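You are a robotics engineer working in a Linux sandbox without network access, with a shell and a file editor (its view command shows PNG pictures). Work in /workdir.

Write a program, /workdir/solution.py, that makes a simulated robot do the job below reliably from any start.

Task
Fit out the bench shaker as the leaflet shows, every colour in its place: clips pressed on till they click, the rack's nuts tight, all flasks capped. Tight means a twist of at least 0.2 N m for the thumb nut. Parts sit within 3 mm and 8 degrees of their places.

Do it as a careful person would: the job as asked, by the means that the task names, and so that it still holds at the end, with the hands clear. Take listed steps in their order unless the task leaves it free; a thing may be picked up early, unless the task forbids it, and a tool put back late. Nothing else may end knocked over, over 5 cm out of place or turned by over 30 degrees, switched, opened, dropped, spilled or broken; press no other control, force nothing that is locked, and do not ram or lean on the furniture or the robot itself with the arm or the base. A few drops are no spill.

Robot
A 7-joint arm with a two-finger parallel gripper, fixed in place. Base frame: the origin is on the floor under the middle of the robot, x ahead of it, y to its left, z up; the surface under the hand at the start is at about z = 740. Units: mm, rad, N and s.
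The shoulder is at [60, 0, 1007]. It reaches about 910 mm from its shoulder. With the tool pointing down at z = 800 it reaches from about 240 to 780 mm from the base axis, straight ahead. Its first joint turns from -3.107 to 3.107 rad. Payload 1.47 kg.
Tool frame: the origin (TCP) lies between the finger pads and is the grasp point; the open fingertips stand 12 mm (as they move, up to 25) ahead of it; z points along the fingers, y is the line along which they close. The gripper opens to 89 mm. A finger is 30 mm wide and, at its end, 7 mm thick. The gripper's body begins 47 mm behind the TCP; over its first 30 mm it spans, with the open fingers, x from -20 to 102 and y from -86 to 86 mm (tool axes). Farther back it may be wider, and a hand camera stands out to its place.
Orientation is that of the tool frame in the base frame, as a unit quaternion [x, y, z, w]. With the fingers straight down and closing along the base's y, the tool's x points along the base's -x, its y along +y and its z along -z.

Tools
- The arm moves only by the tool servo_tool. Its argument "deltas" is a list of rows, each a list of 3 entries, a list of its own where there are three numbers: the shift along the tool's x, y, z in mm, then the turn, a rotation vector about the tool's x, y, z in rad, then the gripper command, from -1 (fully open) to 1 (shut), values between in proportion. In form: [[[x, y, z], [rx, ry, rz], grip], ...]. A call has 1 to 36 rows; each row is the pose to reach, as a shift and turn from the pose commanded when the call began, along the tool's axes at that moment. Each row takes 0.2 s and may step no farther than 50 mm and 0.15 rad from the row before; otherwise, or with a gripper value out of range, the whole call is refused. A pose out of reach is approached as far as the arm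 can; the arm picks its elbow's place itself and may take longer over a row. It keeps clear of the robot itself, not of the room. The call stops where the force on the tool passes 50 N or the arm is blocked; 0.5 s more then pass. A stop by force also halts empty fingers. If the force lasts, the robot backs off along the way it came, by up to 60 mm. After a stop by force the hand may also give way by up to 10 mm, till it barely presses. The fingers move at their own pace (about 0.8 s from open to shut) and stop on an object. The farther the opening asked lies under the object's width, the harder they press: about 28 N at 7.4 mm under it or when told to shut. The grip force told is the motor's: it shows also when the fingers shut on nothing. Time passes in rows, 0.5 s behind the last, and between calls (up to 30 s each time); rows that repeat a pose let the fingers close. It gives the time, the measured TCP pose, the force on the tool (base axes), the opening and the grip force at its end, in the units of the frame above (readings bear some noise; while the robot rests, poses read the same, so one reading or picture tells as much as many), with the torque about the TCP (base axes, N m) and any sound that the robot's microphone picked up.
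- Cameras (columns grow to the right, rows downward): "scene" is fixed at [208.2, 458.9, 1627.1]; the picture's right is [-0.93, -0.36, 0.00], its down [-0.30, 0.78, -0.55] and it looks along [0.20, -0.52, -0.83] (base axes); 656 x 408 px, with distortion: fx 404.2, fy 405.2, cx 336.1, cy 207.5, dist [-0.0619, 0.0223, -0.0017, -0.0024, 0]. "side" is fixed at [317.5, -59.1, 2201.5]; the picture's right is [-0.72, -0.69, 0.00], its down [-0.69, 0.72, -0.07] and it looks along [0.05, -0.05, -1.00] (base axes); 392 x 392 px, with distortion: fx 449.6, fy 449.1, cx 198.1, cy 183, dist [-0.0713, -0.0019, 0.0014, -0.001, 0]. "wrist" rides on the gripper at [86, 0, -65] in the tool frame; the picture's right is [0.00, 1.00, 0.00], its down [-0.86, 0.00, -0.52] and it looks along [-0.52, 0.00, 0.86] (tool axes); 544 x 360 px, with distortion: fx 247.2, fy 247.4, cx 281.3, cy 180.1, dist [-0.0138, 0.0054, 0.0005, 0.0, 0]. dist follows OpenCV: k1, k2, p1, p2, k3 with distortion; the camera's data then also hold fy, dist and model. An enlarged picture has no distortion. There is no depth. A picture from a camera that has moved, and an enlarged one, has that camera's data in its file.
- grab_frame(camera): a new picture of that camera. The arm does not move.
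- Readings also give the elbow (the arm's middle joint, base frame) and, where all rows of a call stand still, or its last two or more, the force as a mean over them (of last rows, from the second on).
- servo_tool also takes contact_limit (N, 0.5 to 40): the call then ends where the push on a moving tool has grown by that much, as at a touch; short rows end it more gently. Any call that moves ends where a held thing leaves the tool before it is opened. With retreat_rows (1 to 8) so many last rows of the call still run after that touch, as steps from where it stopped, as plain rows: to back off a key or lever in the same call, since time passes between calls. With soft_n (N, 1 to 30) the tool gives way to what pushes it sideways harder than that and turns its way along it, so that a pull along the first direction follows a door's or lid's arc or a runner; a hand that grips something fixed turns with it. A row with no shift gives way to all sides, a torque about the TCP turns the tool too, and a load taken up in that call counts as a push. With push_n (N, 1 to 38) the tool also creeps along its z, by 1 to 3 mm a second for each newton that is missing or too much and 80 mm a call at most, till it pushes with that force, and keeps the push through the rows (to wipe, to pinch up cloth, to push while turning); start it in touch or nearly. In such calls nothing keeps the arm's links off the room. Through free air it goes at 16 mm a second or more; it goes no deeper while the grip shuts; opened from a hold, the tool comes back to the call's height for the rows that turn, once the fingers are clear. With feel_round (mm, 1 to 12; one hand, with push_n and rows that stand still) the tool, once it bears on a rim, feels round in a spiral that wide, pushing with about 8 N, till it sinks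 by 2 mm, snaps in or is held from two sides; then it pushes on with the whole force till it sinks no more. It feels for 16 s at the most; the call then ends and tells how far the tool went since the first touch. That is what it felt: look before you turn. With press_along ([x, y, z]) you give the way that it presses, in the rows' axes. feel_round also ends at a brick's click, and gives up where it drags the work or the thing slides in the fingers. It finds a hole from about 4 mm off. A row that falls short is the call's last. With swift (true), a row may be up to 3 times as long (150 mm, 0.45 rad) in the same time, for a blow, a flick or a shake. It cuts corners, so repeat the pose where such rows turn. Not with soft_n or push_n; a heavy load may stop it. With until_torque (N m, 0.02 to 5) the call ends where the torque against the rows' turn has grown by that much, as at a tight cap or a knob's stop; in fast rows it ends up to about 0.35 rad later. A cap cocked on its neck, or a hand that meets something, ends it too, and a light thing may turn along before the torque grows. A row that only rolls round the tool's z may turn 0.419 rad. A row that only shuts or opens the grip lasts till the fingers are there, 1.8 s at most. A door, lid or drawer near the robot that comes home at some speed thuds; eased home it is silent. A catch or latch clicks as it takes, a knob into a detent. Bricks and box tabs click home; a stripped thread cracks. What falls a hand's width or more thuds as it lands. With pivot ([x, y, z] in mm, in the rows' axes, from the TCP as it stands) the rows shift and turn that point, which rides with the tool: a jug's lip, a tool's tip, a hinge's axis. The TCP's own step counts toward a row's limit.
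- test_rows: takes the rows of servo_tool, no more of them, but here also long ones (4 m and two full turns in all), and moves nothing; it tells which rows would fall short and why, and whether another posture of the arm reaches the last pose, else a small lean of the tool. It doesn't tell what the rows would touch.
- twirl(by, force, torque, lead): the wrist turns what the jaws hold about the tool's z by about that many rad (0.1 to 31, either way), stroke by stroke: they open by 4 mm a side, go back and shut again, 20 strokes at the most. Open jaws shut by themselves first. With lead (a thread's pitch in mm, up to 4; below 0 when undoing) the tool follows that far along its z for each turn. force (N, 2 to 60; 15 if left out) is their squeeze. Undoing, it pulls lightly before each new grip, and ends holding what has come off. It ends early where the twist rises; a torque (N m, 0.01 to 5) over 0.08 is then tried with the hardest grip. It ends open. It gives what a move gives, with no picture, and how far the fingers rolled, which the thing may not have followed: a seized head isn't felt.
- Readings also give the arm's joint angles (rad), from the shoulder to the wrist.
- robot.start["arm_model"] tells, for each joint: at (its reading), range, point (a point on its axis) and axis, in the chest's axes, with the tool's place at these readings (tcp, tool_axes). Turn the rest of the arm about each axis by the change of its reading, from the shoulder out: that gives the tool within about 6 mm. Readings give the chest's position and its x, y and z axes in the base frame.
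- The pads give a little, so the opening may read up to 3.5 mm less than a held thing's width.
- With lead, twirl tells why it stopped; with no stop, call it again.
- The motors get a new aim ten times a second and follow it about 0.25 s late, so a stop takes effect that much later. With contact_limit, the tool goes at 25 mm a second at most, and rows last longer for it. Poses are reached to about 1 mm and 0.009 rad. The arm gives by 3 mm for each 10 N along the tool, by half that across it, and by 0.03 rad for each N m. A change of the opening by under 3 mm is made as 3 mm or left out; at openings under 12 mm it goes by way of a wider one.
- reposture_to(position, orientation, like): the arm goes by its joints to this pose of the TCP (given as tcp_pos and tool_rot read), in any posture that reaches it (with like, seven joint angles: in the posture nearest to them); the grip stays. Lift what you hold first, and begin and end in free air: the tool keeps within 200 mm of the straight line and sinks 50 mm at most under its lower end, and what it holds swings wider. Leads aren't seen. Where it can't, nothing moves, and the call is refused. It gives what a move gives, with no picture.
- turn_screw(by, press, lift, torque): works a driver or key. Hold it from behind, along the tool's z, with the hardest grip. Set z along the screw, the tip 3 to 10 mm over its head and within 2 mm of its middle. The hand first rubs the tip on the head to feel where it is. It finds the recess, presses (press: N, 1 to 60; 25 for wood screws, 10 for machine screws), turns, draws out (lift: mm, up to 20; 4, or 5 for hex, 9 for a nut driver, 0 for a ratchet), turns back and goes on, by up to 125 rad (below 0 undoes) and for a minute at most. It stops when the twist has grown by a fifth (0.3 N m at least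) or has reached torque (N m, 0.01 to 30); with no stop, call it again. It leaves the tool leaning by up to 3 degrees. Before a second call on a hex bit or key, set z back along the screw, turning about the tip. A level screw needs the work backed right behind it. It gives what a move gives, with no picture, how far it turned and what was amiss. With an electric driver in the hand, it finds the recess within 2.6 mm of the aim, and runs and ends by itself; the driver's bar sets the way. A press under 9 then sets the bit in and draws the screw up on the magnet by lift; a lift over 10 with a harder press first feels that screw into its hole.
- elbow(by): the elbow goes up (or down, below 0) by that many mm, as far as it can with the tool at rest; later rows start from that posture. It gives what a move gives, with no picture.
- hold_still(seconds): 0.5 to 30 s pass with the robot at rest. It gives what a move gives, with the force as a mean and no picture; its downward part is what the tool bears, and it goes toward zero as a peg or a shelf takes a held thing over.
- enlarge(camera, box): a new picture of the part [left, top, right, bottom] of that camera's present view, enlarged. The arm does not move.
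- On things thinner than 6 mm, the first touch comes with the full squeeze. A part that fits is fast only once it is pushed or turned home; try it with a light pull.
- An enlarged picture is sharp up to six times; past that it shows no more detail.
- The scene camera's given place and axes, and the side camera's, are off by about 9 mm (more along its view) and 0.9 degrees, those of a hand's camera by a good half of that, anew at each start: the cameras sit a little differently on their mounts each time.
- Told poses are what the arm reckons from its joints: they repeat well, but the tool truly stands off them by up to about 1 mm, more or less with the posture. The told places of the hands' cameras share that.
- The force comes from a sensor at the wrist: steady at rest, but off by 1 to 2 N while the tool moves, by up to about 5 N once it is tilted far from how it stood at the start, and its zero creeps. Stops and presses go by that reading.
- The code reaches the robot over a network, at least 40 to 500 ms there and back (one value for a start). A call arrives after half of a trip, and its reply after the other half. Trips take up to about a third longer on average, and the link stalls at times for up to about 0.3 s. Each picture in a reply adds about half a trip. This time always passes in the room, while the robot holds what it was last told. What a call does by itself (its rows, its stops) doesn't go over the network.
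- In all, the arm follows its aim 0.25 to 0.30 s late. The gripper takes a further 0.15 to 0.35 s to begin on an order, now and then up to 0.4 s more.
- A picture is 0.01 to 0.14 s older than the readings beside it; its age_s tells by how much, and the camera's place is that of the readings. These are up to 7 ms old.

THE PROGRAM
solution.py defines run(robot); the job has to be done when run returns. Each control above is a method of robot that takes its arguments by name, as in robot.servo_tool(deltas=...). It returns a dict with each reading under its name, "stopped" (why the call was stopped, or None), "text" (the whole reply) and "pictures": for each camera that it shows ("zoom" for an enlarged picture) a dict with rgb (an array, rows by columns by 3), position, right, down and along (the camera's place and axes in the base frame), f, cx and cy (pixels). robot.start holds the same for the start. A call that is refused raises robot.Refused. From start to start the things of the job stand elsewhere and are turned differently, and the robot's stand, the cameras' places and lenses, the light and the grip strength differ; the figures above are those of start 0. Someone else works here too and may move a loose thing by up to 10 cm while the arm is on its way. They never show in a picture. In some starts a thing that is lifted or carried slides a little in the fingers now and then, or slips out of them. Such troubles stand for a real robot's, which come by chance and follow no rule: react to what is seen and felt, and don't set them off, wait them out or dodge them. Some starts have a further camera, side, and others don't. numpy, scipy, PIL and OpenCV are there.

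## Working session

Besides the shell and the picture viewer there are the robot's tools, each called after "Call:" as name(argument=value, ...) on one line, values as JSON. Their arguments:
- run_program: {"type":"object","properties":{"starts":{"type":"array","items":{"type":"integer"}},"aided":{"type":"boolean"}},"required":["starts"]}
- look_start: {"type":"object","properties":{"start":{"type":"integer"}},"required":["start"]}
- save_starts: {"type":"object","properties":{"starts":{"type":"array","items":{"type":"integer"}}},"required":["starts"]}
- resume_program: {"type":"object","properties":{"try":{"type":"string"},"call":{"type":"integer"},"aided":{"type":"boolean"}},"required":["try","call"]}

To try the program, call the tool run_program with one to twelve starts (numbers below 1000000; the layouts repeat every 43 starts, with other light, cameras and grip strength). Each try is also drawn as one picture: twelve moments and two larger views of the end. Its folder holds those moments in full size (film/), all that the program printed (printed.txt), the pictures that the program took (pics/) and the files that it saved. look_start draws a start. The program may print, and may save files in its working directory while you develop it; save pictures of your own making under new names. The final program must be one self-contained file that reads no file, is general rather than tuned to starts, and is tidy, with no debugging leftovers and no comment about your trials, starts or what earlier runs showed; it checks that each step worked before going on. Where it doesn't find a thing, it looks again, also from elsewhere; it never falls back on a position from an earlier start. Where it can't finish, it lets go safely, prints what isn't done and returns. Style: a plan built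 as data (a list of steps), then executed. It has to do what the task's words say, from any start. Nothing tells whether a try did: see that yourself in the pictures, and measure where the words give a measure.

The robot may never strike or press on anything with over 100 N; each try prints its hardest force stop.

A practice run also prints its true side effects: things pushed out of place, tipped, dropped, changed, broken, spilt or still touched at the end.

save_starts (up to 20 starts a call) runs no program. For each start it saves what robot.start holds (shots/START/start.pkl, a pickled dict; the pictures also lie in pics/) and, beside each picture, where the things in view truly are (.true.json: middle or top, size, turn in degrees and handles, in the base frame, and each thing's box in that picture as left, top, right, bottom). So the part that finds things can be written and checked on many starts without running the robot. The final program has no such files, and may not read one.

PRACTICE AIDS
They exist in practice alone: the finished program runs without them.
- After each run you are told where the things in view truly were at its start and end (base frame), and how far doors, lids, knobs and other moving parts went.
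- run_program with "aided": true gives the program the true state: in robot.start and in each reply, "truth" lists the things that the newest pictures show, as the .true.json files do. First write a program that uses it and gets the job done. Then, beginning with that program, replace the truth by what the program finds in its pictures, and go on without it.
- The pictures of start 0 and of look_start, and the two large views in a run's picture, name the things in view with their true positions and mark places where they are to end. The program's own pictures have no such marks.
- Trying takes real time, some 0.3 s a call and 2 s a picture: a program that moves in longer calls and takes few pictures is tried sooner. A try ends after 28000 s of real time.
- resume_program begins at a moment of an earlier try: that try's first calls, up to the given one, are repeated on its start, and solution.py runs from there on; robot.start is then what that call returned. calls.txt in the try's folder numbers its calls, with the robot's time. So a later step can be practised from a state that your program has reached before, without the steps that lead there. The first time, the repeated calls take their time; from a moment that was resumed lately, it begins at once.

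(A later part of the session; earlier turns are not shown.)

```bash
cd /workdir && cat dev/src/50_bench*
```

```text
# ------------------------------------------------------------------ the bench

@dataclass
class Grip:
    """A place on a part where the fingers can close, along the y axis of its frame."""
    frame: np.ndarray
    width: float
    cost: float = 0.0
    roll: float = 0.0               # of the hand as it takes hold; the part then rights itself in the fingers


@dataclass
class Handling:
    """How a kind of part is found, held and put in place."""
    count: int
    least_quality: float            # of a fit that is believed
    entry: float                    # from the first touch of its holder down to its place
    grips: list
    stances: list                   # to lay it down for a new grip: (tilt as it is let go, tilt at rest)
    colours: tuple = ()
    holder: Shape = None            # in or on which it stands in its tray
    lying_turn: float = 0.0         # about its own axis, when it lies on its side


HANDLING = {
    RACK: Handling(1, 0.55, 23, [
        *[Grip(shift(x, 0, 22), 30.0, abs(x) / 20) for x in (0, -14, 14, -28, 28, -42, 42)],
        *[Grip(shift(x, 0, 28), 30.0, 8 + abs(x) / 20, deg(roll)) for x in (0, -20, 20) for roll in (-26, -14, 14, 26)],
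        Grip(shift(z=5), 33.8, 6), Grip(pose((0, 8, 16.5), (-np.pi / 2, 0, 0)), 33.0, 6)],
        [(0, 0), (40, 0), (125, 90)], lying_turn=np.pi / 2),
    FLASK: Handling(4, 0.55, 21, [Grip(shift(z=70), 22.0)], [(0, 0), (20, 0), (102, 102)], FLASK_COLOURS),
    CLIP: Handling(4, 0.50, 7, [Grip(shift(z=28), 59.7), Grip(shift(z=4) @ spin(np.pi / 4), 57.2, 6)],
                   [(0, 0), (25, 0), (93, 93)], lying_turn=np.pi / 4),
    CAP: Handling(4, 0.50, 22, [Grip(shift(z=19), 28.4), Grip(shift(z=12.5), 28.4, 1), Grip(shift(z=6), 28.4, 2)],
                  [(0, 0), (20, 0), (90, 90), (105, 90), (180, 180)], FLASK_COLOURS),
    TUBE: Handling(5, 0.42, 27, [Grip(shift(z=90), 19.0)], [(89, 89), (70, 89)], TUBE_COLOURS, CUP),
    NUT: Handling(2, 0.40, 9, [Grip(shift(z=37), 26.0), Grip(shift(z=15), 16.0, 6)],
                  [(0, 0), (80.5, 80.5), (105, 80.5)], holder=PEG),
}
ALL_ROUND = (45, 135, 225, 315)     # twists of the hand for views from four sides


def sits_at(part, place):
    """Whether a part is within 3 mm and 8 degrees of a place."""
    offset = inv(place) @ part.pose
    turn = wrapped(yaw_of(offset), part.shape.period) if part.shape.period else 0
    return norm(offset[:3, 3]) < 3 and max(tilt_between(place, part.pose), abs(turn)) < deg(8)


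class Bench:
    """What stands where, and the looking and travelling that depend on it."""

    def __init__(self, robot):
        self.arm = Arm(robot)
        self.top = Thing(BENCH, shift(z=self.arm.shoulder[2] - 267))
        self.shaker = self.drawing = self.dark_grey = None
        self.trays, self.holders, self.parts = [], [], []
        self.berths = []            # (shape, pose) of all places where a part fits in or on something
        self.vain_hunts = []        # (shape, colour) for each search of the whole bench that has found nothing
        self.load = None            # the part in the hand
        self.hold = None            # its pose in the tool frame
        self.held_width = 0.0

    # -- room to move

    def things(self, *without):
        things = [self.top, self.shaker, self.drawing, *self.trays, *self.holders, *self.parts]
        return [thing for thing in things if thing is not None and thing not in without]

    def obstacles(self, *without):
        return [thing.body for thing in self.things(*without)]

    def room(self, *without):
        """A function that tells, for a pose and an opening, how clear the fingertips and the rest of the hand are."""
        solids = Solids(self.obstacles(self.load, *without))
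        return lambda tool, opening: [solids.distance(carry(tool, points)) for points in hand_skin(round(opening))]

    def relief(self, *without, ceiling=np.inf):
        points = np.concatenate([carry(thing.pose, thing.shape.fine_skin) for thing in self.things(self.top, *without)])
        return Relief(points[points[:, 2] < ceiling], self.shaker.at, self.top.at[2])

    def high_way(self, goal):
        """The corners of the empty hand's way, up and over to a pose, that leaves the most room."""
        arm, room = self.arm, self.room()
        start, end = arm.bearings(arm.tool), arm.bearings(goal)

        def raised(bearings, height):
            bearings = np.r_[bearings[:2], max(height, bearings[2]), bearings[3:]]
            while arm.stretch(arm.pose_at(bearings)) > STRETCH and bearings[1] > 300:
                bearings[1] -= 5
            return bearings

        def cost(corners):
            poses = arm.way(corners, 20.0)
            if arm.stretch(np.array(poses)).max() > STRETCH + 6:
                return np.inf
            clear = np.array([min(room(one, arm.opening)) for one in poses])
            return ((25 - clear).clip(0) ** 2).sum() / 20 + 1000 * (clear < 1).sum() + len(poses) / 4

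        ways = []
        for height, inward in itertools.product((160, 210, 260, 310), (0, 130)):
            height += self.top.at[2]
            first, last = raised(start, height), raised(end, height)
            middle = raised((first + last) / 2, height)
            middle[1] = max(middle[1] - inward, 260)
            ways.append([start, first, middle, last, end])
        return min(ways, key=cost)

    def travel(self, goal):
        arm, corners = self.arm, self.high_way(goal)
        if not (arm.follow(arm.way(corners[:-1])) and arm.go(goal, 32.0)):
            raise Trouble(f'the arm has not got where it was sent ({arm.reply["stopped"] or "out of reach"})')

    def low_way(self, goal, margin):
        """The way for the load to a pose, as low and over as even ground as can be, so that a slip does little harm.

        It is the cheapest way through a lattice of rows (along which the hand turns), lanes and layers.
        """
        arm, relief = self.arm, self.relief(self.load)
        start, end = arm.bearings(arm.tool), arm.bearings(goal)
        span = (goal - arm.tool)[:3, 3]
        count = int(max(norm(span[:2]) / 10, (abs(end[3] - start[3]) + norm(end[4:] - start[4:])) / 0.12)) + 1
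        axes = np.array([span * (1, 1, 0) / count, 10 * heading(np.arctan2(span[1], span[0]) + np.pi / 2), (0, 0, 8)])
        first, last = np.array([5, 20, 6 + round(max(-span[2], 0) / 8)]), np.array([5 + count, 20, 0])
        last[2] = first[2] + round(span[2] / 8)
        size = (count + 11, 41, max(first[2], last[2]) + 20)
        places = goal[:3, 3] + (np.moveaxis(np.indices(size), 0, -1) - last) @ axes

        def turned(row):
            return arm.pose_at(start + (end - start) * np.clip((row - first[0]) / count, 0, 1))[:3, :3]

        load = carry(self.hold, self.load.shape.skin)
        body = np.vstack([load, *hand_skin(round(arm.opening))])
        radius = min(norm(np.ptp(self.load.shape.corners, axis=0)[:2]) / 3, 35)
        tight, roomy, landing = relief.highest(5), relief.highest(14), relief.lowest(radius + 15)
        rough = (relief.highest(radius) - relief.lowest(radius)).clip(0, 35)
        risk = np.zeros(size)
        for row, here in enumerate(places):
            tools = np.tile(np.eye(4), (*size[1:], 1, 1))
            tools[..., :3, :3], tools[..., :3, 3] = turned(row), here
            points, hanging = body @ turned(row).T, load @ turned(row).T
            cells, under = relief.cells(here[:, :1] + points), relief.cells(here + hanging.mean(0))
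            blocked, close = (here[..., 2] < (heights[cells] - points[:, 2]).max(1, keepdims=True) + margin
                              for heights in (tight, roomy))
            drop = here[..., 2] + hanging[:, 2].min() - landing[under]
            x, y, _ = np.moveaxis(carry(inv(self.shaker.pose), here + hanging.mean(0)), -1, 0)
            astray = (x > 80) | (x < np.where(abs(y) > 215, -195, -60)) | (abs(y) > 410)
            risk[row] = np.where(blocked | (arm.stretch(tools) > STRETCH + 4), np.inf,
                                 1 + (drop / 30) ** 2 + rough[under] / 6 + 4 * close + 12 * astray)
        for row, lane, layer in (first, last):
            column = risk[row, lane, layer:]
            column[np.isinf(column) & (np.arange(len(column)) < 12)] = 5
        nodes = cheapest_way(risk, axes, first, last)
        nodes = np.column_stack([np.interp(np.arange(-1, len(nodes), 0.5), range(len(nodes)), one) for one in nodes.T])
        nodes = gaussian_filter1d(nodes, 1.2, axis=0, mode='nearest')
        return [pose(goal[:3, 3] + (node - last) @ axes, turn_of(turned(node[0]))) for node in nodes] + [goal]

    def check_load(self):
        """Raises a trouble if the last move has ended with the fingers empty."""
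        arm = self.arm
        if arm.reply['stopped']:
            arm.follow([arm.tool] * 2)
        if arm.opening < self.held_width - 5:
            raise Trouble(f'the {self.load} has slipped out of the fingers')

    def bring(self, goal):
        """Carries the load to a pose, feeling for what may be in the way."""
        arm = self.arm
        for margin in (12, 18, 28, 40, 50):
            arrived = arm.follow(self.low_way(goal, margin), contact_limit=5)
            self.check_load()
            if arrived:
                return
            note('touched', arm.reply['stopped'], arm.reply['contact_force'])
            arm.go(above(arm.tool, 12), 5.0, contact_limit=25)
            self.check_load()
        raise Trouble(f'the {self.load} cannot be carried to its place')

    def visit(self, target, twist, slope, distance):
        """Points the camera at the target, at that slope off the vertical or the nearest one that works."""
        arm, room = self.arm, self.room()
        yaw = arm.bearings(pose(target))[0] + deg(twist)
        for tried in sorted(range(-25, 61, 5), key=lambda one: abs(one - slope)):
            sight = heading(yaw) * np.sin(deg(tried)) - (0, 0, np.cos(deg(tried)))
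            tool = arm.camera_at(target - distance * sight, yaw, deg(tried))
            if arm.strain(tool) < np.inf and min(room(tool, arm.opening)) > 20:
                with suppress(Trouble):
                    self.travel(tool)
                    return True
                break
        return False

    # -- finding things

    def find_shaker(self):
        """Looks over the bench, direction by direction, till the platform shows."""
        arm = self.arm
        level = self.top.at[2] + BENCH_DEPTH
        for azimuth in (10, 45, -25, 80, -60):
            self.travel(arm.pose_at(np.array([deg(azimuth), 330, level + 330, deg(32), 0, deg(-5), 0])))
            view = arm.look()
            ahead = arm.shoulder * (1, 1, 0) + 480 * heading(deg(azimuth)) + (0, 0, level)
            found = []
            for place in search(SHAKER, [view], ahead, 450, 3.0, 6):
                faces_away = place[:2, 0] @ (place[:2, 3] - arm.shoulder[:2]) < 0
                found.append(Thing(SHAKER, place @ spin(np.pi * faces_away)))
                refine(found[-1], [view], [], [10, 10, 8, 0, 0, 0.1], tolerances=(5, 3, 2, 1.5, 1))
            best = max(found, key=lambda one: one.quality)
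            if best.quality > 0.55 and view.frames(view.project(carry(best.pose, SHAKER.corners))).mean() > 0.7:
                return best
        raise Trouble('the shaker is not to be seen')

    def calibrate_camera(self):
        """Looks at the platform from all round, which tells how the camera sits on the hand."""
        views = []
        for twist, slope, distance in ((45, 35, 290), (100, 10, 270), (150, -10, 250), (180, 25, 210),
                                       (220, 5, 230), (265, 20, 260), (315, 35, 290)):
            if self.visit(self.shaker.at, twist, slope, distance):
                views.append(self.arm.look(carry(self.shaker.pose, SHAKER.corners * (0.9, 1, 0))))
        self.arm.mount_error = calibrate(self.shaker, views)
        self.dark_grey = colour_of(self.shaker, views, [])
        self.top.move(self.shaker.pose @ shift(z=-BENCH_DEPTH))

    def read_leaflet(self):
        """The colours of the tubes and of the flasks, from left to right."""
        for along, twist in ((-100, 320), (-100, 40), (-250, 310), (80, 50), (0, 280), (-200, 80)):
            if self.visit(carry(self.shaker.pose, (200, along, -20)), twist, 40, 380):
                drawing = find_drawing(self.arm.look())
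                if drawing:
                    view = self.arm.look(carry(drawing.pose, DRAWING_SCALE * 1.5 * SHAKER.corners * (1, 1, 0)))
                    self.drawing = find_drawing(view) or self.drawing
                    colours = self.drawing and read_drawing(self.drawing, view)
                    if colours:
                        return colours
        raise Trouble('the leaflet cannot be read')

    def survey(self, centre, half_sizes, twists, slope=20, distance=350):
        """Views from several sides of a box about a point, which stands square to the shaker."""
        box = carry(pose(centre, turn_of(self.shaker.pose)), list(itertools.product((-1, 1), repeat=3)) * np.array(half_sizes))
        twists = sorted(twists, reverse=bool(self.arm.bearings(self.arm.tool)[3] > np.pi))
        return [self.arm.look(box) for twist in twists if self.visit(centre, twist, slope, distance)]

    def find_tray(self, centre, views):
        tray, obstacles = Thing(TRAY, pose(centre, turn_of(self.shaker.pose))), self.obstacles()
        try_offsets(tray, views, obstacles, tray.pose, grid((45, 3), (45, 3), 0, 0, 0, (0.12, 0.02)), 4.0)
        refine(tray, views, obstacles, [5, 5, 0, 0, 0, 0.05], tolerances=(3, 2, 1.5, 1))
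        note('tray', round(tray.quality, 2), (inv(self.shaker.pose) @ tray.pose)[:3, 3])
        if tray.quality > 0.6:
            self.trays.append(tray)

    def judge(self, part, views, spread, tolerances):
        """Fits a supposed part to the views and names its colour; its quality is 0 if it cannot be a new part."""
        shape, obstacles, colours = part.shape, self.obstacles(), HANDLING[part.shape].colours
        support = refine(part, views, obstacles, spread, part.pose @ pose(shape.middle), tolerances)
        part.quality *= min(support / (0.25 * len(views) * len(shape.edges(np.array([0, 300, 300.0])))), 1)
        if colours:
            part.colour = colour_name(colour_of(part, views, obstacles), self.dark_grey, colours)
        twin = any(norm(one.middle - part.middle) < 15 or (colours and one.colour == part.colour)
                   for one in self.stock(shape))
        if twin or bool(colours) != bool(part.colour):
            part.quality = 0.0
        return part

    def standing(self, shape, views, centre, extent):
        """What may be parts of a shape that stand on the ground about a point."""
        solids, core = Solids([one.body for one in (self.shaker, *self.parts)]), shape.skin * 0.6 + (0, 0, 3)
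        places = search(shape, views, centre, extent, 1.5 if shape is RACK else 1.0, 2 * HANDLING[shape].count + 8)
        spread = [3, 3, 1.5, 0, 0, 0.1 * bool(shape.period)]
        return [self.judge(Thing(shape, place), views, spread, (2, 1.2, 0.8, 0.6))
                for place in places if solids.distance(carry(place, core)) > 0]

    def fallen(self, shape, views, centre, extent):
        """What may be parts of a shape that lie anyhow about a point, the likeliest first."""
        bench_level = self.top.at[2]
        rests = list(resting_places(shape, self.relief(), centre, extent))
        if abs(carry(inv(self.shaker.pose), centre)[1]) < 190 + extent:         # the platform's sides overhang
            rests += [(attitude, places[low]) for attitude, places
                      in resting_places(shape, self.relief(ceiling=bench_level + 60), centre, extent)
                      if (low := (places[:, 2] < bench_level + 45)
                          & (abs(carry(inv(self.shaker.pose), places)[:, 1]) < 215)).any()]
        places = search_fallen(shape, views, centre, rests, 16)
        places += [place for kind, place in self.berths if kind is shape and norm((place[:3, 3] - centre)[:2]) < 1.5 * extent]

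        def fitted(place, turn=(0, 0, 0)):
            part = Thing(shape, place @ pose(shape.middle, turn) @ pose(-shape.middle))
            return self.judge(part, views, [3, 3, 3, 0.15, 0.15, 0.15 * bool(shape.period)], (2, 1.2, 0.8, 0.6, 0.5, 0.35))

        guesses = [Thing(shape, place) for place in places]
        for guess in guesses * bool(shape.period):
            try_offsets(guess, views, self.obstacles(), guess.pose, grid(0, 0, 0, 0, 0, (shape.period / 2, 0.05)), 2.0)
        nudges = grid(0, 0, 0, (0.1, 0.1), (0.1, 0.1), 0)[:, 3:]
        found = best_first(fitted(guess.pose) for guess in guesses)[:6]
        found = best_first(best_first(fitted(part.pose, turn) for turn in nudges)[0] for part in found)
        note('fallen', [(str(p), round(p.quality, 2), p.middle.round().tolist(), round(np.degrees(tilt_between(p.pose, np.eye(4))))) for p in found[:4]])
        return found

    def add(self, part):
        self.parts.append(part)
        holder = HANDLING[part.shape].holder
        stands_in_tray = tilt_between(part.pose, np.eye(4)) < deg(8) and part.at[2] < self.top.at[2] + 8
        if holder and stands_in_tray and all(norm(one.at - part.at) > 10 for one in self.holders):
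            self.holders.append(Thing(holder, pose(part.at)))
            self.berths.append((part.shape, pose(part.at)))

    def stock(self, shape):
        return [part for part in self.parts if part.shape is shape]

    def take_stock(self):
        """Finds the trays on either side of the shaker and the parts in them; looks again if any are missing."""
        sides = [carry(self.shaker.pose, (-60, side * 315, -TRAY_DEPTH)) for side in (-1, 1)]
        for extent, twists in ((150, (70, 180, 290)), (190, ALL_ROUND)):
            missing = [shape for shape, handling in HANDLING.items() if len(self.stock(shape)) < handling.count]
            if not missing:
                return
            views = [self.survey(centre + (0, 0, 25), (extent, 0.8 * extent, 25), twists, 20, 330) for centre in sides]
            for centre, seen in zip(sides, views):
                if all(norm(tray.at - centre) > 100 for tray in self.trays):
                    self.find_tray(centre, seen)
            for shape in missing:
                found = [part for centre, seen in zip(sides, views) for part in self.standing(shape, seen, centre, extent + 60)]
                note('spot', [(str(p), round(p.quality, 2), p.at.round().tolist()) for p in sorted(found, key=lambda one: -one.quality) if p.quality > .25])
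                for part in best_first(found):
                    known = self.stock(shape)
                    is_new = all(norm(one.at - part.at) > 20 and not (part.colour and one.colour == part.colour)
                                 for one in known)
                    if is_new and len(known) < HANDLING[shape].count and part.quality > HANDLING[shape].least_quality:
                        self.add(part)

    def inspect(self, shape, colour, middle):
        """Looks closely, from all round, for a part about a point; takes it into stock and returns it, or None."""
        reach = 0.35 * norm(np.ptp(shape.corners, axis=0)) + 15
        views = self.survey(middle, (reach, reach, 10), ALL_ROUND, 35, 230)
        for part in self.fallen(shape, views, middle, 24):
            if part.colour == colour and part.quality > HANDLING[shape].least_quality:
                if shape is CAP:
                    turn_hollow_to_foot(part, views, self.obstacles())
                note('found', part, round(part.quality, 2), part.middle, 'tilt', round(np.degrees(tilt_between(part.pose, np.eye(4)))), truth_off(part))
                self.add(part)
                return part
        return None

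    def hunt(self, shape, colour, near):
        """Looks for a part about a point, then all over the bench; takes it into stock and returns it, or None."""
        if self.vain_hunts.count((shape, colour)) >= 2:
            return None
        twists, slope = ((80, 150, 210, 280), 10) if (shape, colour) in self.vain_hunts else (ALL_ROUND, 25)
        tiles = [carry(self.shaker.pose, (x, y, 0)) for x in (-150, 70) for y in (-400, -200, 0, 200, 400)]
        for centre in [near] + sorted(tiles, key=lambda tile: norm((tile - near)[:2])):
            centre = np.r_[centre[:2], self.top.at[2] + 50]
            views = self.survey(centre, (115, 115, 40), twists, slope, 320)
            likely = [part for part in self.fallen(shape, views, centre, 130)
                      if part.colour == colour and part.quality > 0.7 * HANDLING[shape].least_quality] if views else []
            for k, guess in enumerate(likely[:3]):
                if all(norm(guess.middle - other.middle) > 20 for other in likely[:k]):
                    if part := self.inspect(shape, colour, guess.middle):
                        return part
        self.vain_hunts.append((shape, colour))
        return None

    def find_again(self, part, close_by=False):
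        """Finds a part that is not where it was; returns it as a new thing in stock, or None."""
        self.parts.remove(part)
        if part in self.shaker.riders:
            self.shaker.riders.remove(part)
        return ((close_by and self.inspect(part.shape, part.colour, part.middle))
                or self.hunt(part.shape, part.colour, part.middle))

    # -- close looks

    def sight(self, part, reach):
        """Corrects the place and heading of a part under the hand; returns whether it is there."""
        shape, frame = part.shape, pose(part.middle)
        corners = carry(part.pose, shape.corners)
        view = self.arm.look(corners + reach * np.sign(corners - part.middle) * (1, 1, 0))
        obstacles, before = self.obstacles(part), part.pose
        has_heading = bool(shape.period) or abs(part.pose[2, 2]) < 0.9
        turns = (reach / 60, 0.02) if has_heading else 0
        try_offsets(part, [view], obstacles, frame, grid((reach, 1), (reach, 1), 0, 0, 0, turns), 1.0)
        refine(part, [view], obstacles, [2, 2, 0.3, 0, 0, 0.05 * has_heading], frame)
        if part.quality < 0.72 * HANDLING[shape].least_quality:
            part.move(before)
        return part.pose is not before

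    def sight_load(self):
        """Corrects how the load sits in the fingers, in which it can slide and swing."""
        arm, part = self.arm, self.load
        view = arm.look(carry(arm.tool @ self.hold, part.shape.corners * 1.15))
        pinch = arm.tool @ shift(z=tip_ahead(arm.opening) - 6)
        steady, slid = (Thing(part.shape, arm.tool @ self.hold) for _ in range(2))
        obstacles = self.obstacles(part)
        askew, turn = abs(self.hold[0, 2]), 0.01 * bool(part.shape.period)
        refine(steady, [view], obstacles, [1, 0.5, 0.3 + askew, 0.003, 0.01 + 0.03 * askew, turn], pinch)
        try_offsets(slid, [view], obstacles, pinch, grid((6, 1), 0, (8, 1), 0, (0.24, 0.03), 0), 1.0)
        refine(slid, [view], obstacles, [2, 0.5, 2, 0.003, 0.05, turn], pinch)
        best = slid if slid.quality > steady.quality + 0.06 else steady
        note('load', part, 'q', round(steady.quality, 2), round(slid.quality, 2), *[(lambda m: (m[:3, 3].round(1), np.degrees(turn_of(m)).round(1)))(inv(pinch) @ one.pose @ inv(arm.tool @ self.hold) @ pinch) for one in (steady, slid)])
        if best.quality > 0.6 * HANDLING[part.shape].least_quality:
            self.hold = inv(arm.tool) @ best.pose
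        part.move(arm.tool @ self.hold)

    def sight_shaker(self, seat):
        """Corrects the shaker's pose by what shows of it round a seat."""
        shaker = self.shaker
        frame = shaker.pose @ seat
        around = np.array([(x, y, z) for x in (-70, 70) for y in (-70, 70) for z in (0, 20)])
        view = self.arm.look(carry(shaker.pose, (seat[:3, 3] * (1, 1, 0) + around).clip((-90, -160, 0), (90, 160, 99))))
        refine(shaker, [view], self.obstacles(shaker, *shaker.riders), [1.5, 1.5, 0.1, 0, 0, 0.003], frame)
        note('shaker q', round(shaker.quality, 2), 'moved', (inv(frame) @ shaker.pose @ seat)[:3, 3], np.degrees(yaw_of(inv(frame) @ shaker.pose @ seat)).round(2))
```

```bash
cd /workdir && cat dev/src/55_moves* dev/src/90_run*; cat dev/debug.py
```

```text
# ------------------------------------------------------------------ choosing how to hold

HOVER = 55.0                        # how far off a part the hand stops to look
JAW_ROOM = 13.0                     # how much wider than a part the fingers open
# Where on the pads a part is pinched: off their middle, from their end, and what that costs in firmness.
PAD_SPOTS = [(0, 13, 0), (0, 10, 0.7), (0, 7, 2), (-6, 6, 4), (6, 6, 4), (-9, 5, 7), (9, 5, 7)]


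@dataclass(eq=False)
class Grasp:
    """The tool's pose in a part's frame as it takes hold, and once it holds."""
    taking: np.ndarray
    holding: np.ndarray
    pinch: np.ndarray               # the point of the part between the pads
    width: float
    cost: float


@dataclass
class Stand:
    """A pose of the tool at a part, and one a little way off from which it is approached."""
    cost: float = np.inf
    tool: np.ndarray = None
    hover: np.ndarray = None


@dataclass
class Move:
    cost: float = np.inf
    grasp: Grasp = None
    start: Stand = None
    place: np.ndarray = None        # the part's pose at the end


@lru_cache(maxsize=None)
def grasps_of(shape):
    """All grasps in which the hand touches the part with the pads alone."""
    part, grasps = Solids([(np.eye(4), shape.solids)]), []
    for grip, lean, (across, bite, cost) in itertools.product(HANDLING[shape].grips, range(-175, 181, 5), PAD_SPOTS):
        hand = tool_pose((0, 0, 0), 0, deg(lean)) @ shift(across, 0, bite - tip_ahead(grip.width))
        taking, holding = grip.frame @ pose(turn=(grip.roll, 0, 0)) @ hand, grip.frame @ hand
        if part.distance(carry(holding, np.vstack(hand_skin(round(grip.width + 3))))) > 0.8:
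            grasps.append(Grasp(taking, holding, grip.frame[:3, 3], grip.width, grip.cost + cost))
    return grasps


@lru_cache(maxsize=None)
def turns_of(shape):
    """The turns that leave a shape unchanged."""
    return np.array([spin(angle) for angle in np.arange(0, 6.28, shape.period or deg(15))])


def backed_off(tools, distance):
    """The poses moved as straight up as they can be with the fingers staying on either side of a part."""
    up = (0, 0, 1) - tools[..., :3, 1] * tools[..., 2:3, 1]
    moved = tools.copy()
    moved[..., :3, 3] += distance * up / norm(up, axis=-1, keepdims=True).clip(1e-6)
    return moved


class Chooser:
    """Finds the handiest way to take a part to a place, given the room that there is."""

    def __init__(self, bench, part):
        self.bench, self.arm, self.part = bench, bench.arm, part
        self.room = bench.room(part)
        self.twist = self.arm.bearings(self.arm.tool)[3]
        self.known = {}

    def stand(self, tools, opening, slanting=False):
        """The handiest of the tool's poses; with `slanting` it may also be approached along the fingers."""
        best = Stand()
        for hovers, extra in [(backed_off(tools, HOVER), 0), (tools @ shift(z=-HOVER), 6)][:1 + slanting]:
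            strains = extra + (self.arm.strain(tools, self.twist) + self.arm.strain(hovers, self.twist)) / 2
            for k in np.argsort(strains):
                cramp = 0.0
                for share in (0, 0.5, 1):
                    if strains[k] + cramp < best.cost:
                        tips, rest = self.room(tools[k] + share * (hovers[k] - tools[k]), opening)
                        cramp = max(cramp, np.inf if tips < 1.2 or rest < 2 else
                                    max(7 - tips, 0) ** 2 / 3 + max(14 - rest, 0) ** 2 / 8)
                if strains[k] + cramp < best.cost:
                    best = Stand(strains[k] + cramp, tools[k], hovers[k])
        return best

    def stand_at(self, place, grasp, taking):
        key = place.tobytes(), grasp, taking, self.twist
            tools = place @ turns_of(self.part.shape) @ (grasp.taking if taking else grasp.holding)
            self.known[key] = self.stand(tools, grasp.width + JAW_ROOM, slanting=taking)

    def direct(self, start, end, grasps, limit=np.inf):
        """The best move from one pose of the part to another; with no start, of the part that is held."""
        def least_cost(grasp):
            lean = np.arccos(np.clip(-grasp.holding[2, 2], -1, 1))
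            return grasp.cost + sum(abs(tilt_between(one, np.eye(4)) - lean) for one in ends) / deg(8)

        ends = [one for one in (start, end) if one is not None]
        best = Move(limit)
        for bound, grasp in sorted(((least_cost(one), one) for one in grasps), key=lambda pair: pair[0]):
            if bound >= best.cost:
                break
            first = Stand(0.0) if start is None else self.stand_at(start, grasp, True)
            if grasp.cost + first.cost < best.cost:
                last = self.stand_at(end, grasp, False)
                if grasp.cost + first.cost + last.cost < best.cost:
                    best = Move(grasp.cost + first.cost + last.cost, grasp, first, last.tool @ inv(grasp.holding))
        return best if best.grasp else Move()

    def spare_places(self):
        """Poses in which the part can be laid down on free ground, each with the pose in which it comes to rest."""
        bench, shape = self.bench, self.part.shape
        relief, handling = bench.relief(self.part), HANDLING[shape]
        spots = [carry(ground.pose, (x, y, 0)) for ground in (bench.shaker, *bench.trays)
                 for x in range(-140, 141, 10) for y in range(-130, 131, 10)]
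        spots = np.array(spots)
        cells, radius = relief.cells(spots), min(norm(shape.corners - shape.middle, axis=1).max(), 45)
        even = ((relief.highest(radius)[cells] < spots[:, 2] + 1.5) & (relief.lowest(radius + 10)[cells] > spots[:, 2] - 1.5))
        crowding = cv2.blur(relief.highest(12), (110, 110))[cells] - spots[:, 2]
        merit = crowding.clip(0) + norm(spots - self.part.middle, axis=1) / 15
        chosen = []
        for spot in spots[even][np.argsort(merit[even])]:
            if len(chosen) < 5 and all(norm(spot - other) > 70 for other in chosen):
                chosen.append(spot)

        def laid(spot, azimuth, tilt):
            attitude = spin(azimuth) @ tip(deg(tilt)) @ spin(handling.lying_turn) @ pose(-shape.middle)
            return pose(spot - (0, 0, carry(attitude, shape.skin)[:, 2].min())) @ attitude

        for spot, (tilt, rest) in itertools.product(chosen, handling.stances):
            for azimuth in np.arange(0, 6.28 if tilt % 180 else shape.period + 0.01, deg(30)):
                place = laid(spot, azimuth, tilt)
                points = carry(place, shape.skin)
                if (relief.highest(4)[relief.cells(points)] < points[:, 2] + 1.5).all():
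                    yield place, laid(spot, azimuth, rest)
        for kind, place in bench.berths:
            if kind is shape and place[2, 3] < bench.shaker.at[2] and all(
                    one is self.part or norm(one.at - place[:3, 3]) > 10 for one in bench.stock(shape)):
                yield place, place

    def by_way_of_rest(self, start, seat, grasps, limit):
        """The best move to a spare place from where a new grip takes the part on to its seat."""
        best = Move(limit)
        for place, rest in self.spare_places():
            extra = 10 + tilt_between(place, rest) / deg(3)
            move = self.direct(start, place, grasps, best.cost - extra)
            if move.grasp:
                move.cost += extra
                move.cost += min(self.direct(rest, seat, grasps_of(self.part.shape), best.cost - move.cost).cost, 150)
                best = min(best, move, key=lambda one: one.cost)
        return best if best.grasp else Move()

    def choose(self, seat, held=None):
        """The best move toward the seat that the robot can follow; with `held`, a move to lay that grasp's load aside."""
        arm, part = self.arm, self.part
        start, grasps = (None, [held]) if held else (part.pose, grasps_of(part.shape))
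        for _ in range(10):
            self.twist, self.known = arm.bearings(arm.tool)[3], {}
            move = Move() if held else self.direct(start, seat, grasps)
            if move.cost > 60:
                move = min(move, self.by_way_of_rest(start, seat, grasps, move.cost), key=lambda one: one.cost)
            if move.grasp is None:
                break
            there = [] if held else arm.way(self.bench.high_way(move.start.hover), 60.0, 0.3) + [move.start.tool]
            self.twist = arm.bearings(there[-1])[3] if there else self.twist
            last = self.stand_at(move.place, move.grasp, False)
            move.place = last.tool @ inv(move.grasp.holding)
            corners = [arm.bearings(one) for one in (move.start.hover if there else arm.tool, last.hover, last.tool)]
            note('move', part, 'cost', round(move.cost, 1), 'lean', np.degrees(np.arctan2(move.grasp.holding[2, 0], -move.grasp.holding[2, 2])).round(), 'gcost', move.grasp.cost, 'from', np.degrees(corners[0][3:]).round(), 'to', np.degrees(corners[2][3:]).round(), 'place', (inv(self.bench.shaker.pose) @ move.place)[:3, 3], 'tilt', np.degrees(tilt_between(move.place, np.eye(4))).round())
            if arm.can_follow(there + arm.way(corners, 40.0, 0.2)):
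                return move
            arm.out_of_reach.append(last.tool if held or arm.can_follow(there) else move.start.tool)
        raise Trouble(f'the hand finds no way to move the {part}')




def run(robot):
    fitter, plan = Fitter(robot), []
    try:
        plan = fitter.prepare()
        fitter.execute(plan)
    except (Trouble, robot.Refused) as trouble:
        print(f'stopped: {trouble}')
    with suppress(Trouble, robot.Refused):
        fitter.withdraw()
    left = ', '.join(str(step) for step in plan if not step.done) if plan else 'the whole job'
    print(f'not done: {left}' if left else 'the shaker is fitted out')

# ---- development only
import pickle, time, traceback, os, sys
np.set_printoptions(suppress=True, linewidth=200, precision=2)
LOG=open('log.txt','w'); VIEWS=[]; STATE={}
def note(*a):
    print(f"[{STATE.get('t',0):.0f} #{STATE.get('calls',0)} v{len(VIEWS)-1}]",*a,file=LOG); LOG.flush()
def truth_of(part):
    return [t for t in (VIEWS[-1]['truth'] or []) if part.shape.name in t['name'] and part.colour in t['name']]
def truth_off(part):
    T=truth_of(part)
    if not T: return ''
    t=min(T,key=lambda t:norm(np.array(t['centre'])-part.middle))
    return f"true-est {(t['centre']-part.middle).round(1).tolist()} tilt {t['tilt']}"
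_bi=Bench.__init__
def _init(self,robot): _bi(self,robot); STATE['bench']=self
Bench.__init__=_init
_look=Arm.look
def _l(self,points=None):
    v=_look(self,points); b=STATE['bench']; v.index=len(VIEWS); r=STATE['last']
    VIEWS.append(dict(pic=r['pictures']['zoom'],tool=self.tool,opening=self.opening,err=self.mount_error,by=sys._getframe(1).f_code.co_name+'/'+sys._getframe(2).f_code.co_name,truth=r.get('truth'),call=STATE.get('calls'),fits=[],
        things=[(t.shape.name,t.colour,t.pose.copy(),t is b.load,b.shaker is not None and t in b.shaker.riders) for t in [b.shaker,b.drawing,*b.parts,*b.trays,*b.holders] if t is not None],hold=b.hold,grey=b.dark_grey,joints=self.joints))
    return v
Arm.look=_l
_refine=refine
def refine(thing,views,*a,**k):
    r=_refine(thing,views,*a,**k)
    if len(views)==1: VIEWS[views[0].index]['fits'].append((thing.shape.name,thing.colour,thing.pose.copy(),thing.quality,[(o.shape.name,o.pose.copy()) for o in thing.riders]))
    return r
class Counter:
    def __init__(s,r): s.r=r; s.start=r.start; s.Refused=r.Refused
    def __getattr__(s,n):
        f=getattr(s.r,n)
        def g(**k):
            STATE['calls']=STATE.get('calls',0)+1; r=f(**k); STATE['last']=r; STATE['t']=r.get('time_s',STATE.get('t',0))
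            if r.get('stopped') or r.get('heard') or n not in('servo_tool','enlarge','test_rows') or any(('reach' in x and 'every' not in x) or 'short' in x for x in r) or 'push_n' in k:
                note('   ',n,{a:b for a,b in k.items() if a!='deltas'},(r.get('stopped') or '')[:60],r.get('heard',''),r.get('tcp_pos'),'F',r.get('contact_force'),'op',r.get('opening'),[l for l in r['text'].split('\n') if l.startswith(('stopped:','fingers','out of','felt','the ','would')) and 'changed by as much' not in l])
            return r
        return g
_run=run
def run(robot):
    t=time.process_time()
    try: _run(Counter(robot))
    except Exception: traceback.print_exc(file=LOG); print('CRASH',traceback.format_exc()[-300:])
    note('end; cpu',round(time.process_time()-t),'views',len(VIEWS)); LOG.close()
    for v in VIEWS: v['pic']=dict(v['pic'],rgb=cv2.imencode('.png',v['pic']['rgb'])[1])
    for k in range(0,len(VIEWS),80): pickle.dump(VIEWS[k:k+80],open(f'views{k//80:02d}.pkl','wb'))
```

```bash
cd /workdir && cat dev/src/60_job*
```

```text
# ------------------------------------------------------------------ the job

SET_DOWN = 8.0                      # the push with which a part is set down
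PRESSES = (24, 32, 38)              # the pushes that are tried on a clip, one after the other
NUT_TORQUE = 0.32
NUT_PITCH = 1.25
ATTEMPTS = 10


@dataclass(eq=False)
class Step:
    action: str                     # a method of Fitter
    shape: Shape
    seat: np.ndarray                # the part's place, in the shaker's frame
    colour: str = ''
    after: 'Step' = None            # the step that it builds on
    part: Thing = None
    clicked: bool = False
    done: bool = False

    def __str__(self):
        return ' '.join(filter(None, (self.action, 'the', self.colour, self.shape.name)))


def make_plan(tube_colours, flask_colours):
    """The leaflet's steps in their order; each row is filled from the end that is farther from its tray."""
    rack_line = THREADED_STUDS[0][0]
    rack = Step('mount', RACK, shift(rack_line) @ spin(np.pi / 2))
    plan, clips = [rack], []
    for stud in THREADED_STUDS[::-1]:
        nut = Step('mount', NUT, shift(*stud, 13.0), after=rack)
        plan += [nut, Step('tighten', NUT, shift(*stud, 6.2), after=nut)]
    for stud in SNAP_STUDS:
        clips.append(Step('mount', CLIP, shift(*stud, 2.0)))
        plan += [clips[-1], Step('press', CLIP, shift(*stud), after=clips[-1])]
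    tubes = [Step('mount', TUBE, shift(rack_line, y, 5.5), colour, rack) for y, colour in zip(SOCKETS, tube_colours)]
    flasks = [Step('mount', FLASK, clip.seat @ shift(z=6.0), colour, clip) for clip, colour in zip(clips, flask_colours)]
    caps = [Step('mount', CAP, flask.seat @ shift(z=58.5), flask.colour, flask) for flask in flasks]
    return plan + tubes[::-1] + flasks + caps[::-1]


class Fitter:
    """Carries out the steps."""

    def __init__(self, robot):
        self.bench = Bench(robot)
        self.arm = self.bench.arm
        self.grasp = None           # in which the load is held

    def prepare(self):
        """Finds the shaker, reads the leaflet and finds the parts; returns the plan."""
        bench = self.bench
        bench.shaker = bench.find_shaker()
        bench.calibrate_camera()
        plan = make_plan(*bench.read_leaflet())
        bench.berths = [(step.shape, self.seat_of(step)) for step in plan if step.action == 'mount']
        bench.take_stock()
        note('cal', bench.shaker.at, np.degrees(yaw_of(bench.shaker.pose)).round(2), self.arm.mount_error[:3, 3], turn_of(self.arm.mount_error) * 1000)
        note([(str(p), round(p.quality, 2)) for p in bench.parts], len(bench.parts))
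        return plan

    def seat_of(self, step):
        return self.bench.shaker.pose @ step.seat

    # -- picking and placing

    def loose_part(self, step):
        """The part for a step: of the right kind and colour, not mounted yet, and the nearest to its seat."""
        bench, seat = self.bench, self.seat_of(step)[:3, 3]
        loose = [part for part in bench.stock(step.shape) if part.colour == step.colour and part not in bench.shaker.riders]
        part = min(loose, key=lambda one: norm(one.at - seat), default=None) or bench.hunt(step.shape, step.colour, seat)
        if part is None:
            raise Trouble('it is not to be found')
        return part

    def approach(self, part, move):
        """Sets the open fingers round the part, looking on the way whether it is still there."""
        bench, arm, expected = self.bench, self.arm, part.pose
        tool, hover = inv(expected) @ move.start.tool, inv(expected) @ move.start.hover
        arm.grip(move.grasp.width + JAW_ROOM)
        bench.travel(move.start.hover)
        seen = bench.sight(part, 8.0)
        note('hover', part, 'q', round(part.quality, 2), 'off', (inv(expected) @ part.pose)[:3, 3], truth_off(part))
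        if not seen:
            bench.find_again(part)
        if not seen or norm(part.at - expected[:3, 3]) > 4:
            raise Trouble(f'the {part} is not where it was')
        expected = part.pose
        arm.go(expected @ hover)
        arm.go(expected @ tool, 4.5, contact_limit=5)
        seen = bench.sight(part, 4.0)
        miss = norm((inv(part.pose @ tool) @ arm.tool)[:3, 3])
        note('low', part, 'q', round(part.quality, 2), 'off', (inv(expected) @ part.pose)[:3, 3], 'tool off', (inv(part.pose @ tool) @ arm.tool)[:3, 3])
        if not seen or miss > 3.5:
            arm.go(expected @ hover)
            bench.find_again(part, close_by=True)
            raise Trouble(f'the fingers have not got round the {part}')

    def pick(self, part, move):
        bench, arm, grasp = self.bench, self.arm, move.grasp
        self.approach(part, move)
        arm.grip(0)
        note('grip', arm.opening, arm.reply['finger_force'], arm.reply['contact_force'])
        way_out = (move.start.hover - move.start.tool)[:3, 3]
        if abs(arm.opening - grasp.width) > 4.5:
            arm.grip(grasp.width + JAW_ROOM)
            arm.go(pose(way_out) @ arm.tool, 10.0)
            bench.find_again(part, close_by=True)
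            raise Trouble(f'the fingers have not closed on the {part} as they should')
        turn = min(turns_of(part.shape), key=lambda one: norm(turn_of(inv(part.pose @ one @ grasp.taking) @ arm.tool)))
        found = carry(inv(arm.tool) @ part.pose @ turn, grasp.pinch) - carry(inv(grasp.holding), grasp.pinch)
        bench.load, bench.hold, bench.held_width = part, pose(found * (1, 0, 1)) @ inv(grasp.holding), arm.opening
        self.grasp = grasp
        if way_out[2] < 0.99 * HOVER:
            arm.go(pose(0.7 * way_out) @ arm.tool, 5.0, contact_limit=15)
            bench.check_load()

    def let_go(self):
        arm = self.arm
        arm.grip(self.bench.held_width + JAW_ROOM)
        self.bench.load = None
        arm.go(backed_off(arm.tool, HOVER), 10.0)

    def put(self, place):
        """Brings the load to a pose (in the shaker's frame), sets it down there and lets go."""
        bench, arm, part = self.bench, self.arm, self.bench.load
        fits = any(kind is part.shape and norm((bench.shaker.pose @ place - berth)[:3, 3]) < 5 for kind, berth in bench.berths)
        entry = HANDLING[part.shape].entry * fits

        def goal(height):
            return above(bench.shaker.pose @ place @ inv(bench.hold), height)

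        bench.bring(goal(entry + 12))
        for _ in range(3):
            for _ in range(3):
                bench.sight_load()
                if fits and place[2, 3] > -1:
                    bench.sight_shaker(place)
                miss = inv(bench.shaker.pose @ place) @ arm.tool @ bench.hold
                note('off', miss[:3, 3])
                arm.go(goal(entry + 6), 4.5, contact_limit=4)
                bench.check_load()
                if norm(miss[:2, 3]) < 1 or not fits:
                    break
            arm.lower(goal(0), SET_DOWN)
            bench.check_load()
            short = arm.tool[2, 3] - goal(0)[2, 3]
            note('down', (arm.tool - goal(0))[:3, 3], arm.reply['contact_force'], arm.reply['moment'])
            if short < 4 or not fits:
                part.move(bench.shaker.pose @ place)
                self.let_go()
                return
            arm.go(goal(entry + 12), 5.0)
            bench.check_load()
        raise Trouble(f'the {part} does not go down into its place')

    def confirm(self, part, step):
        """Looks whether a part under the hand sits at a step's seat; if so, it counts as mounted there."""
        bench, seat = self.bench, self.seat_of(step)
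        seen = bench.sight(part, 4.0)
        note('placed', part, 'q', round(part.quality, 2), 'off', (inv(seat) @ part.pose)[:3, 3], truth_off(part))
        if not seen or norm(part.at - seat[:3, 3]) > 2.5:
            part = bench.find_again(part, close_by=True)
        if part is None or not sits_at(part, seat):
            raise Trouble('it does not sit in its place')
        self.attach(part, step)

    def attach(self, part, step):
        step.part = part
        if part not in self.bench.shaker.riders:
            self.bench.shaker.riders.append(part)

    def reach_over(self, part, height, opening):
        """Brings the upright hand over a mounted part and looks; returns the tool's pose for the fingertips at that height."""
        bench, arm = self.bench, self.arm
        arm.grip(opening)
        at, chooser = part.at + (0, 0, height + tip_ahead(opening)), Chooser(bench, part)
        for lean in range(0, 7):
            tools = np.array([tool_pose(at, yaw_of(part.pose @ turn), deg(lean)) for turn in turns_of(part.shape)])
            stand = chooser.stand(tools, opening)
            if stand.cost < np.inf:
                break
        else:
            raise Trouble(f'the hand cannot get at the {part}')
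        expected = part.pose
        bench.travel(above(stand.tool, 35))
        seen = bench.sight(part, 3.0)
        note('over', part, 'lean', lean, 'q', round(part.quality, 2), 'off', (inv(expected) @ part.pose)[:3, 3])
        if not seen:
            raise Trouble(f'the {part} is not in its place')
        return part.pose @ inv(expected) @ stand.tool

    # -- the steps

    def mount(self, step):
        """Takes a part to its seat; one that lies badly is first laid down for a better grip."""
        bench, arm = self.bench, self.arm
        for _ in range(4):
            part, seat = self.loose_part(step), self.seat_of(step)
            if sits_at(part, seat):
                return self.attach(part, step)
            move = Chooser(bench, part).choose(seat)
            self.pick(part, move)
            clicks = arm.clicks
            self.put(inv(bench.shaker.pose) @ move.place)
            if sits_at(part, seat):
                step.clicked = arm.clicks > clicks
                return self.confirm(part, step)
            bench.find_again(part, close_by=True)
        raise Trouble('it does not come to lie so that it can be gripped for its place')

    def tighten(self, step):
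        arm, nut, opening = self.arm, step.after.part, HANDLING[NUT].grips[0].width + JAW_ROOM
        arm.go(self.reach_over(nut, 30, opening), 4.0, contact_limit=5)
        for _ in range(6):
            reply = arm.read(arm.robot.twirl(by=25, force=15, torque=NUT_TORQUE, lead=NUT_PITCH))
            if tight := 'torque asked for' in reply['text']:
                break
        arm.grip(opening)
        arm.go(above(arm.tool, HOVER), 10.0)
        if not tight:
            raise Trouble('the twist has not risen as far as it should')
        nut.move(self.seat_of(step))
        self.confirm(nut, step)

    def press(self, step):
        arm, clip = self.arm, step.after.part
        if not step.after.clicked:
            tool = self.reach_over(clip, 7.5, 0)
            clicks = arm.clicks
            arm.go(above(tool, 6), 8.0, contact_limit=5)
            arm.lower(tool, 4)
            note('touch', arm.tool[:3, 3] - tool[:3, 3])
            for force in PRESSES:
                if arm.clicks == clicks:
                    arm.follow([arm.tool] * 10, push_n=force, soft_n=4)
                    note('pressed', arm.tool[:3, 3] - tool[:3, 3], arm.reply['contact_force'])
            arm.go(above(arm.tool, 20), 4.0)
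            arm.go(above(tool, HOVER))
            note('risen', arm.tool[:3, 3] - tool[:3, 3], arm.reply['contact_force'])
            if arm.clicks == clicks:
                raise Trouble('it has not clicked')
        clip.move(clip.pose @ shift(z=self.seat_of(step)[2, 3] - clip.at[2]))

    # -- carrying on

    def recover(self):
        """After a trouble: gets the hand empty and clear, and finds what it has lost or laid aside."""
        bench, arm, part = self.bench, self.arm, self.bench.load
        if part is not None:
            arm.follow([arm.tool] * 3)
            part.move(arm.tool @ bench.hold)
            note('LOST' if arm.opening < bench.held_width - 5 else 'ASIDE', part, part.at)
            if arm.opening < bench.held_width - 5:
                bench.load = None
                arm.go(above(arm.tool, HOVER), 10.0, contact_limit=10)
                arm.grip(FULLY_OPEN)
                bench.find_again(part)
            else:
                self.lay_aside()
        if max(abs(arm.joints[2]), abs(arm.joints[4])) > 1.5:
            bench.travel(above(arm.tool, bench.top.at[2] + 330 - arm.tool[2, 3]))
            arm.unwind()

    def lay_aside(self):
        """Sets the load down on free ground or, failing that, on what is under it."""
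        bench, arm, part = self.bench, self.arm, self.bench.load
        held = Grasp(inv(bench.hold), inv(bench.hold), self.grasp.pinch, bench.held_width, 0.0)
        seat = next(place for kind, place in bench.berths if kind is part.shape)
        try:
            self.put(inv(bench.shaker.pose) @ Chooser(bench, part).choose(seat, held).place)
        except Trouble:
            arm.go(above(arm.tool, -200), 3.0, contact_limit=4)
            part.move(arm.tool @ bench.hold)
            self.let_go()
        bench.find_again(part, close_by=True)

    def carry_out(self, step):
        for _ in range(ATTEMPTS):
            note('=====', step)
            try:
                if self.bench.load:
                    self.recover()
                getattr(self, step.action)(step)
                step.done = True
                return
            except (Trouble, self.arm.robot.Refused) as trouble:
                note('TROUBLE', trouble)
                print(f'{step}: {trouble}')
                with suppress(Trouble, self.arm.robot.Refused):
                    self.recover()
            finally:
                self.arm.out_of_reach.clear()

    def review(self, plan):
        """Looks over the platform; a step whose part has left its place counts as not done."""
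        bench = self.bench
        views = bench.survey(bench.shaker.at + (0, 0, 65), (65, 140, 40), (100, 180, 260), 25, 250)
        refine(bench.shaker, views, bench.obstacles(bench.shaker, *bench.shaker.riders), [1.5, 1.5, 0.1, 0, 0, 0.003])
        for step in reversed(plan):
            if step.done and step.shape in (TUBE, FLASK, CAP):
                part, seat = step.part, self.seat_of(step)
                refine(part, views, bench.obstacles(part), [1.5, 1.5, 1, 0, 0, 0])
                note('review', part, round(part.quality, 2), (inv(seat) @ part.pose)[:3, 3], truth_off(part))
                if part.quality < HANDLING[part.shape].least_quality or not sits_at(part, seat):
                    part = bench.find_again(part, close_by=True)
                    step.done = part is not None and sits_at(part, seat)
                    if step.done:
                        self.attach(part, step)

    def execute(self, plan):
        """Takes the steps in their order, and goes over those again that do not hold at the end."""
        left = plan
        for _ in range(3):
            self.bench.vain_hunts.clear()
            for step in left:
                if step.after is None or step.after.done:
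                    self.carry_out(step)
            self.review(plan)
            before, left = left, [step for step in plan if not step.done]
            if left in ([], before):
                break

    def withdraw(self):
        """Leaves the hand empty, open and well above the bench."""
        bench, arm = self.bench, self.arm
        if bench.load:
            self.recover()
        azimuth, _, _, twist = arm.bearings(arm.tool)[:4]
        bench.travel(arm.pose_at(np.array([azimuth, 400, bench.top.at[2] + 330, twist, 0, 0, 0])))
        arm.grip(FULLY_OPEN)
```

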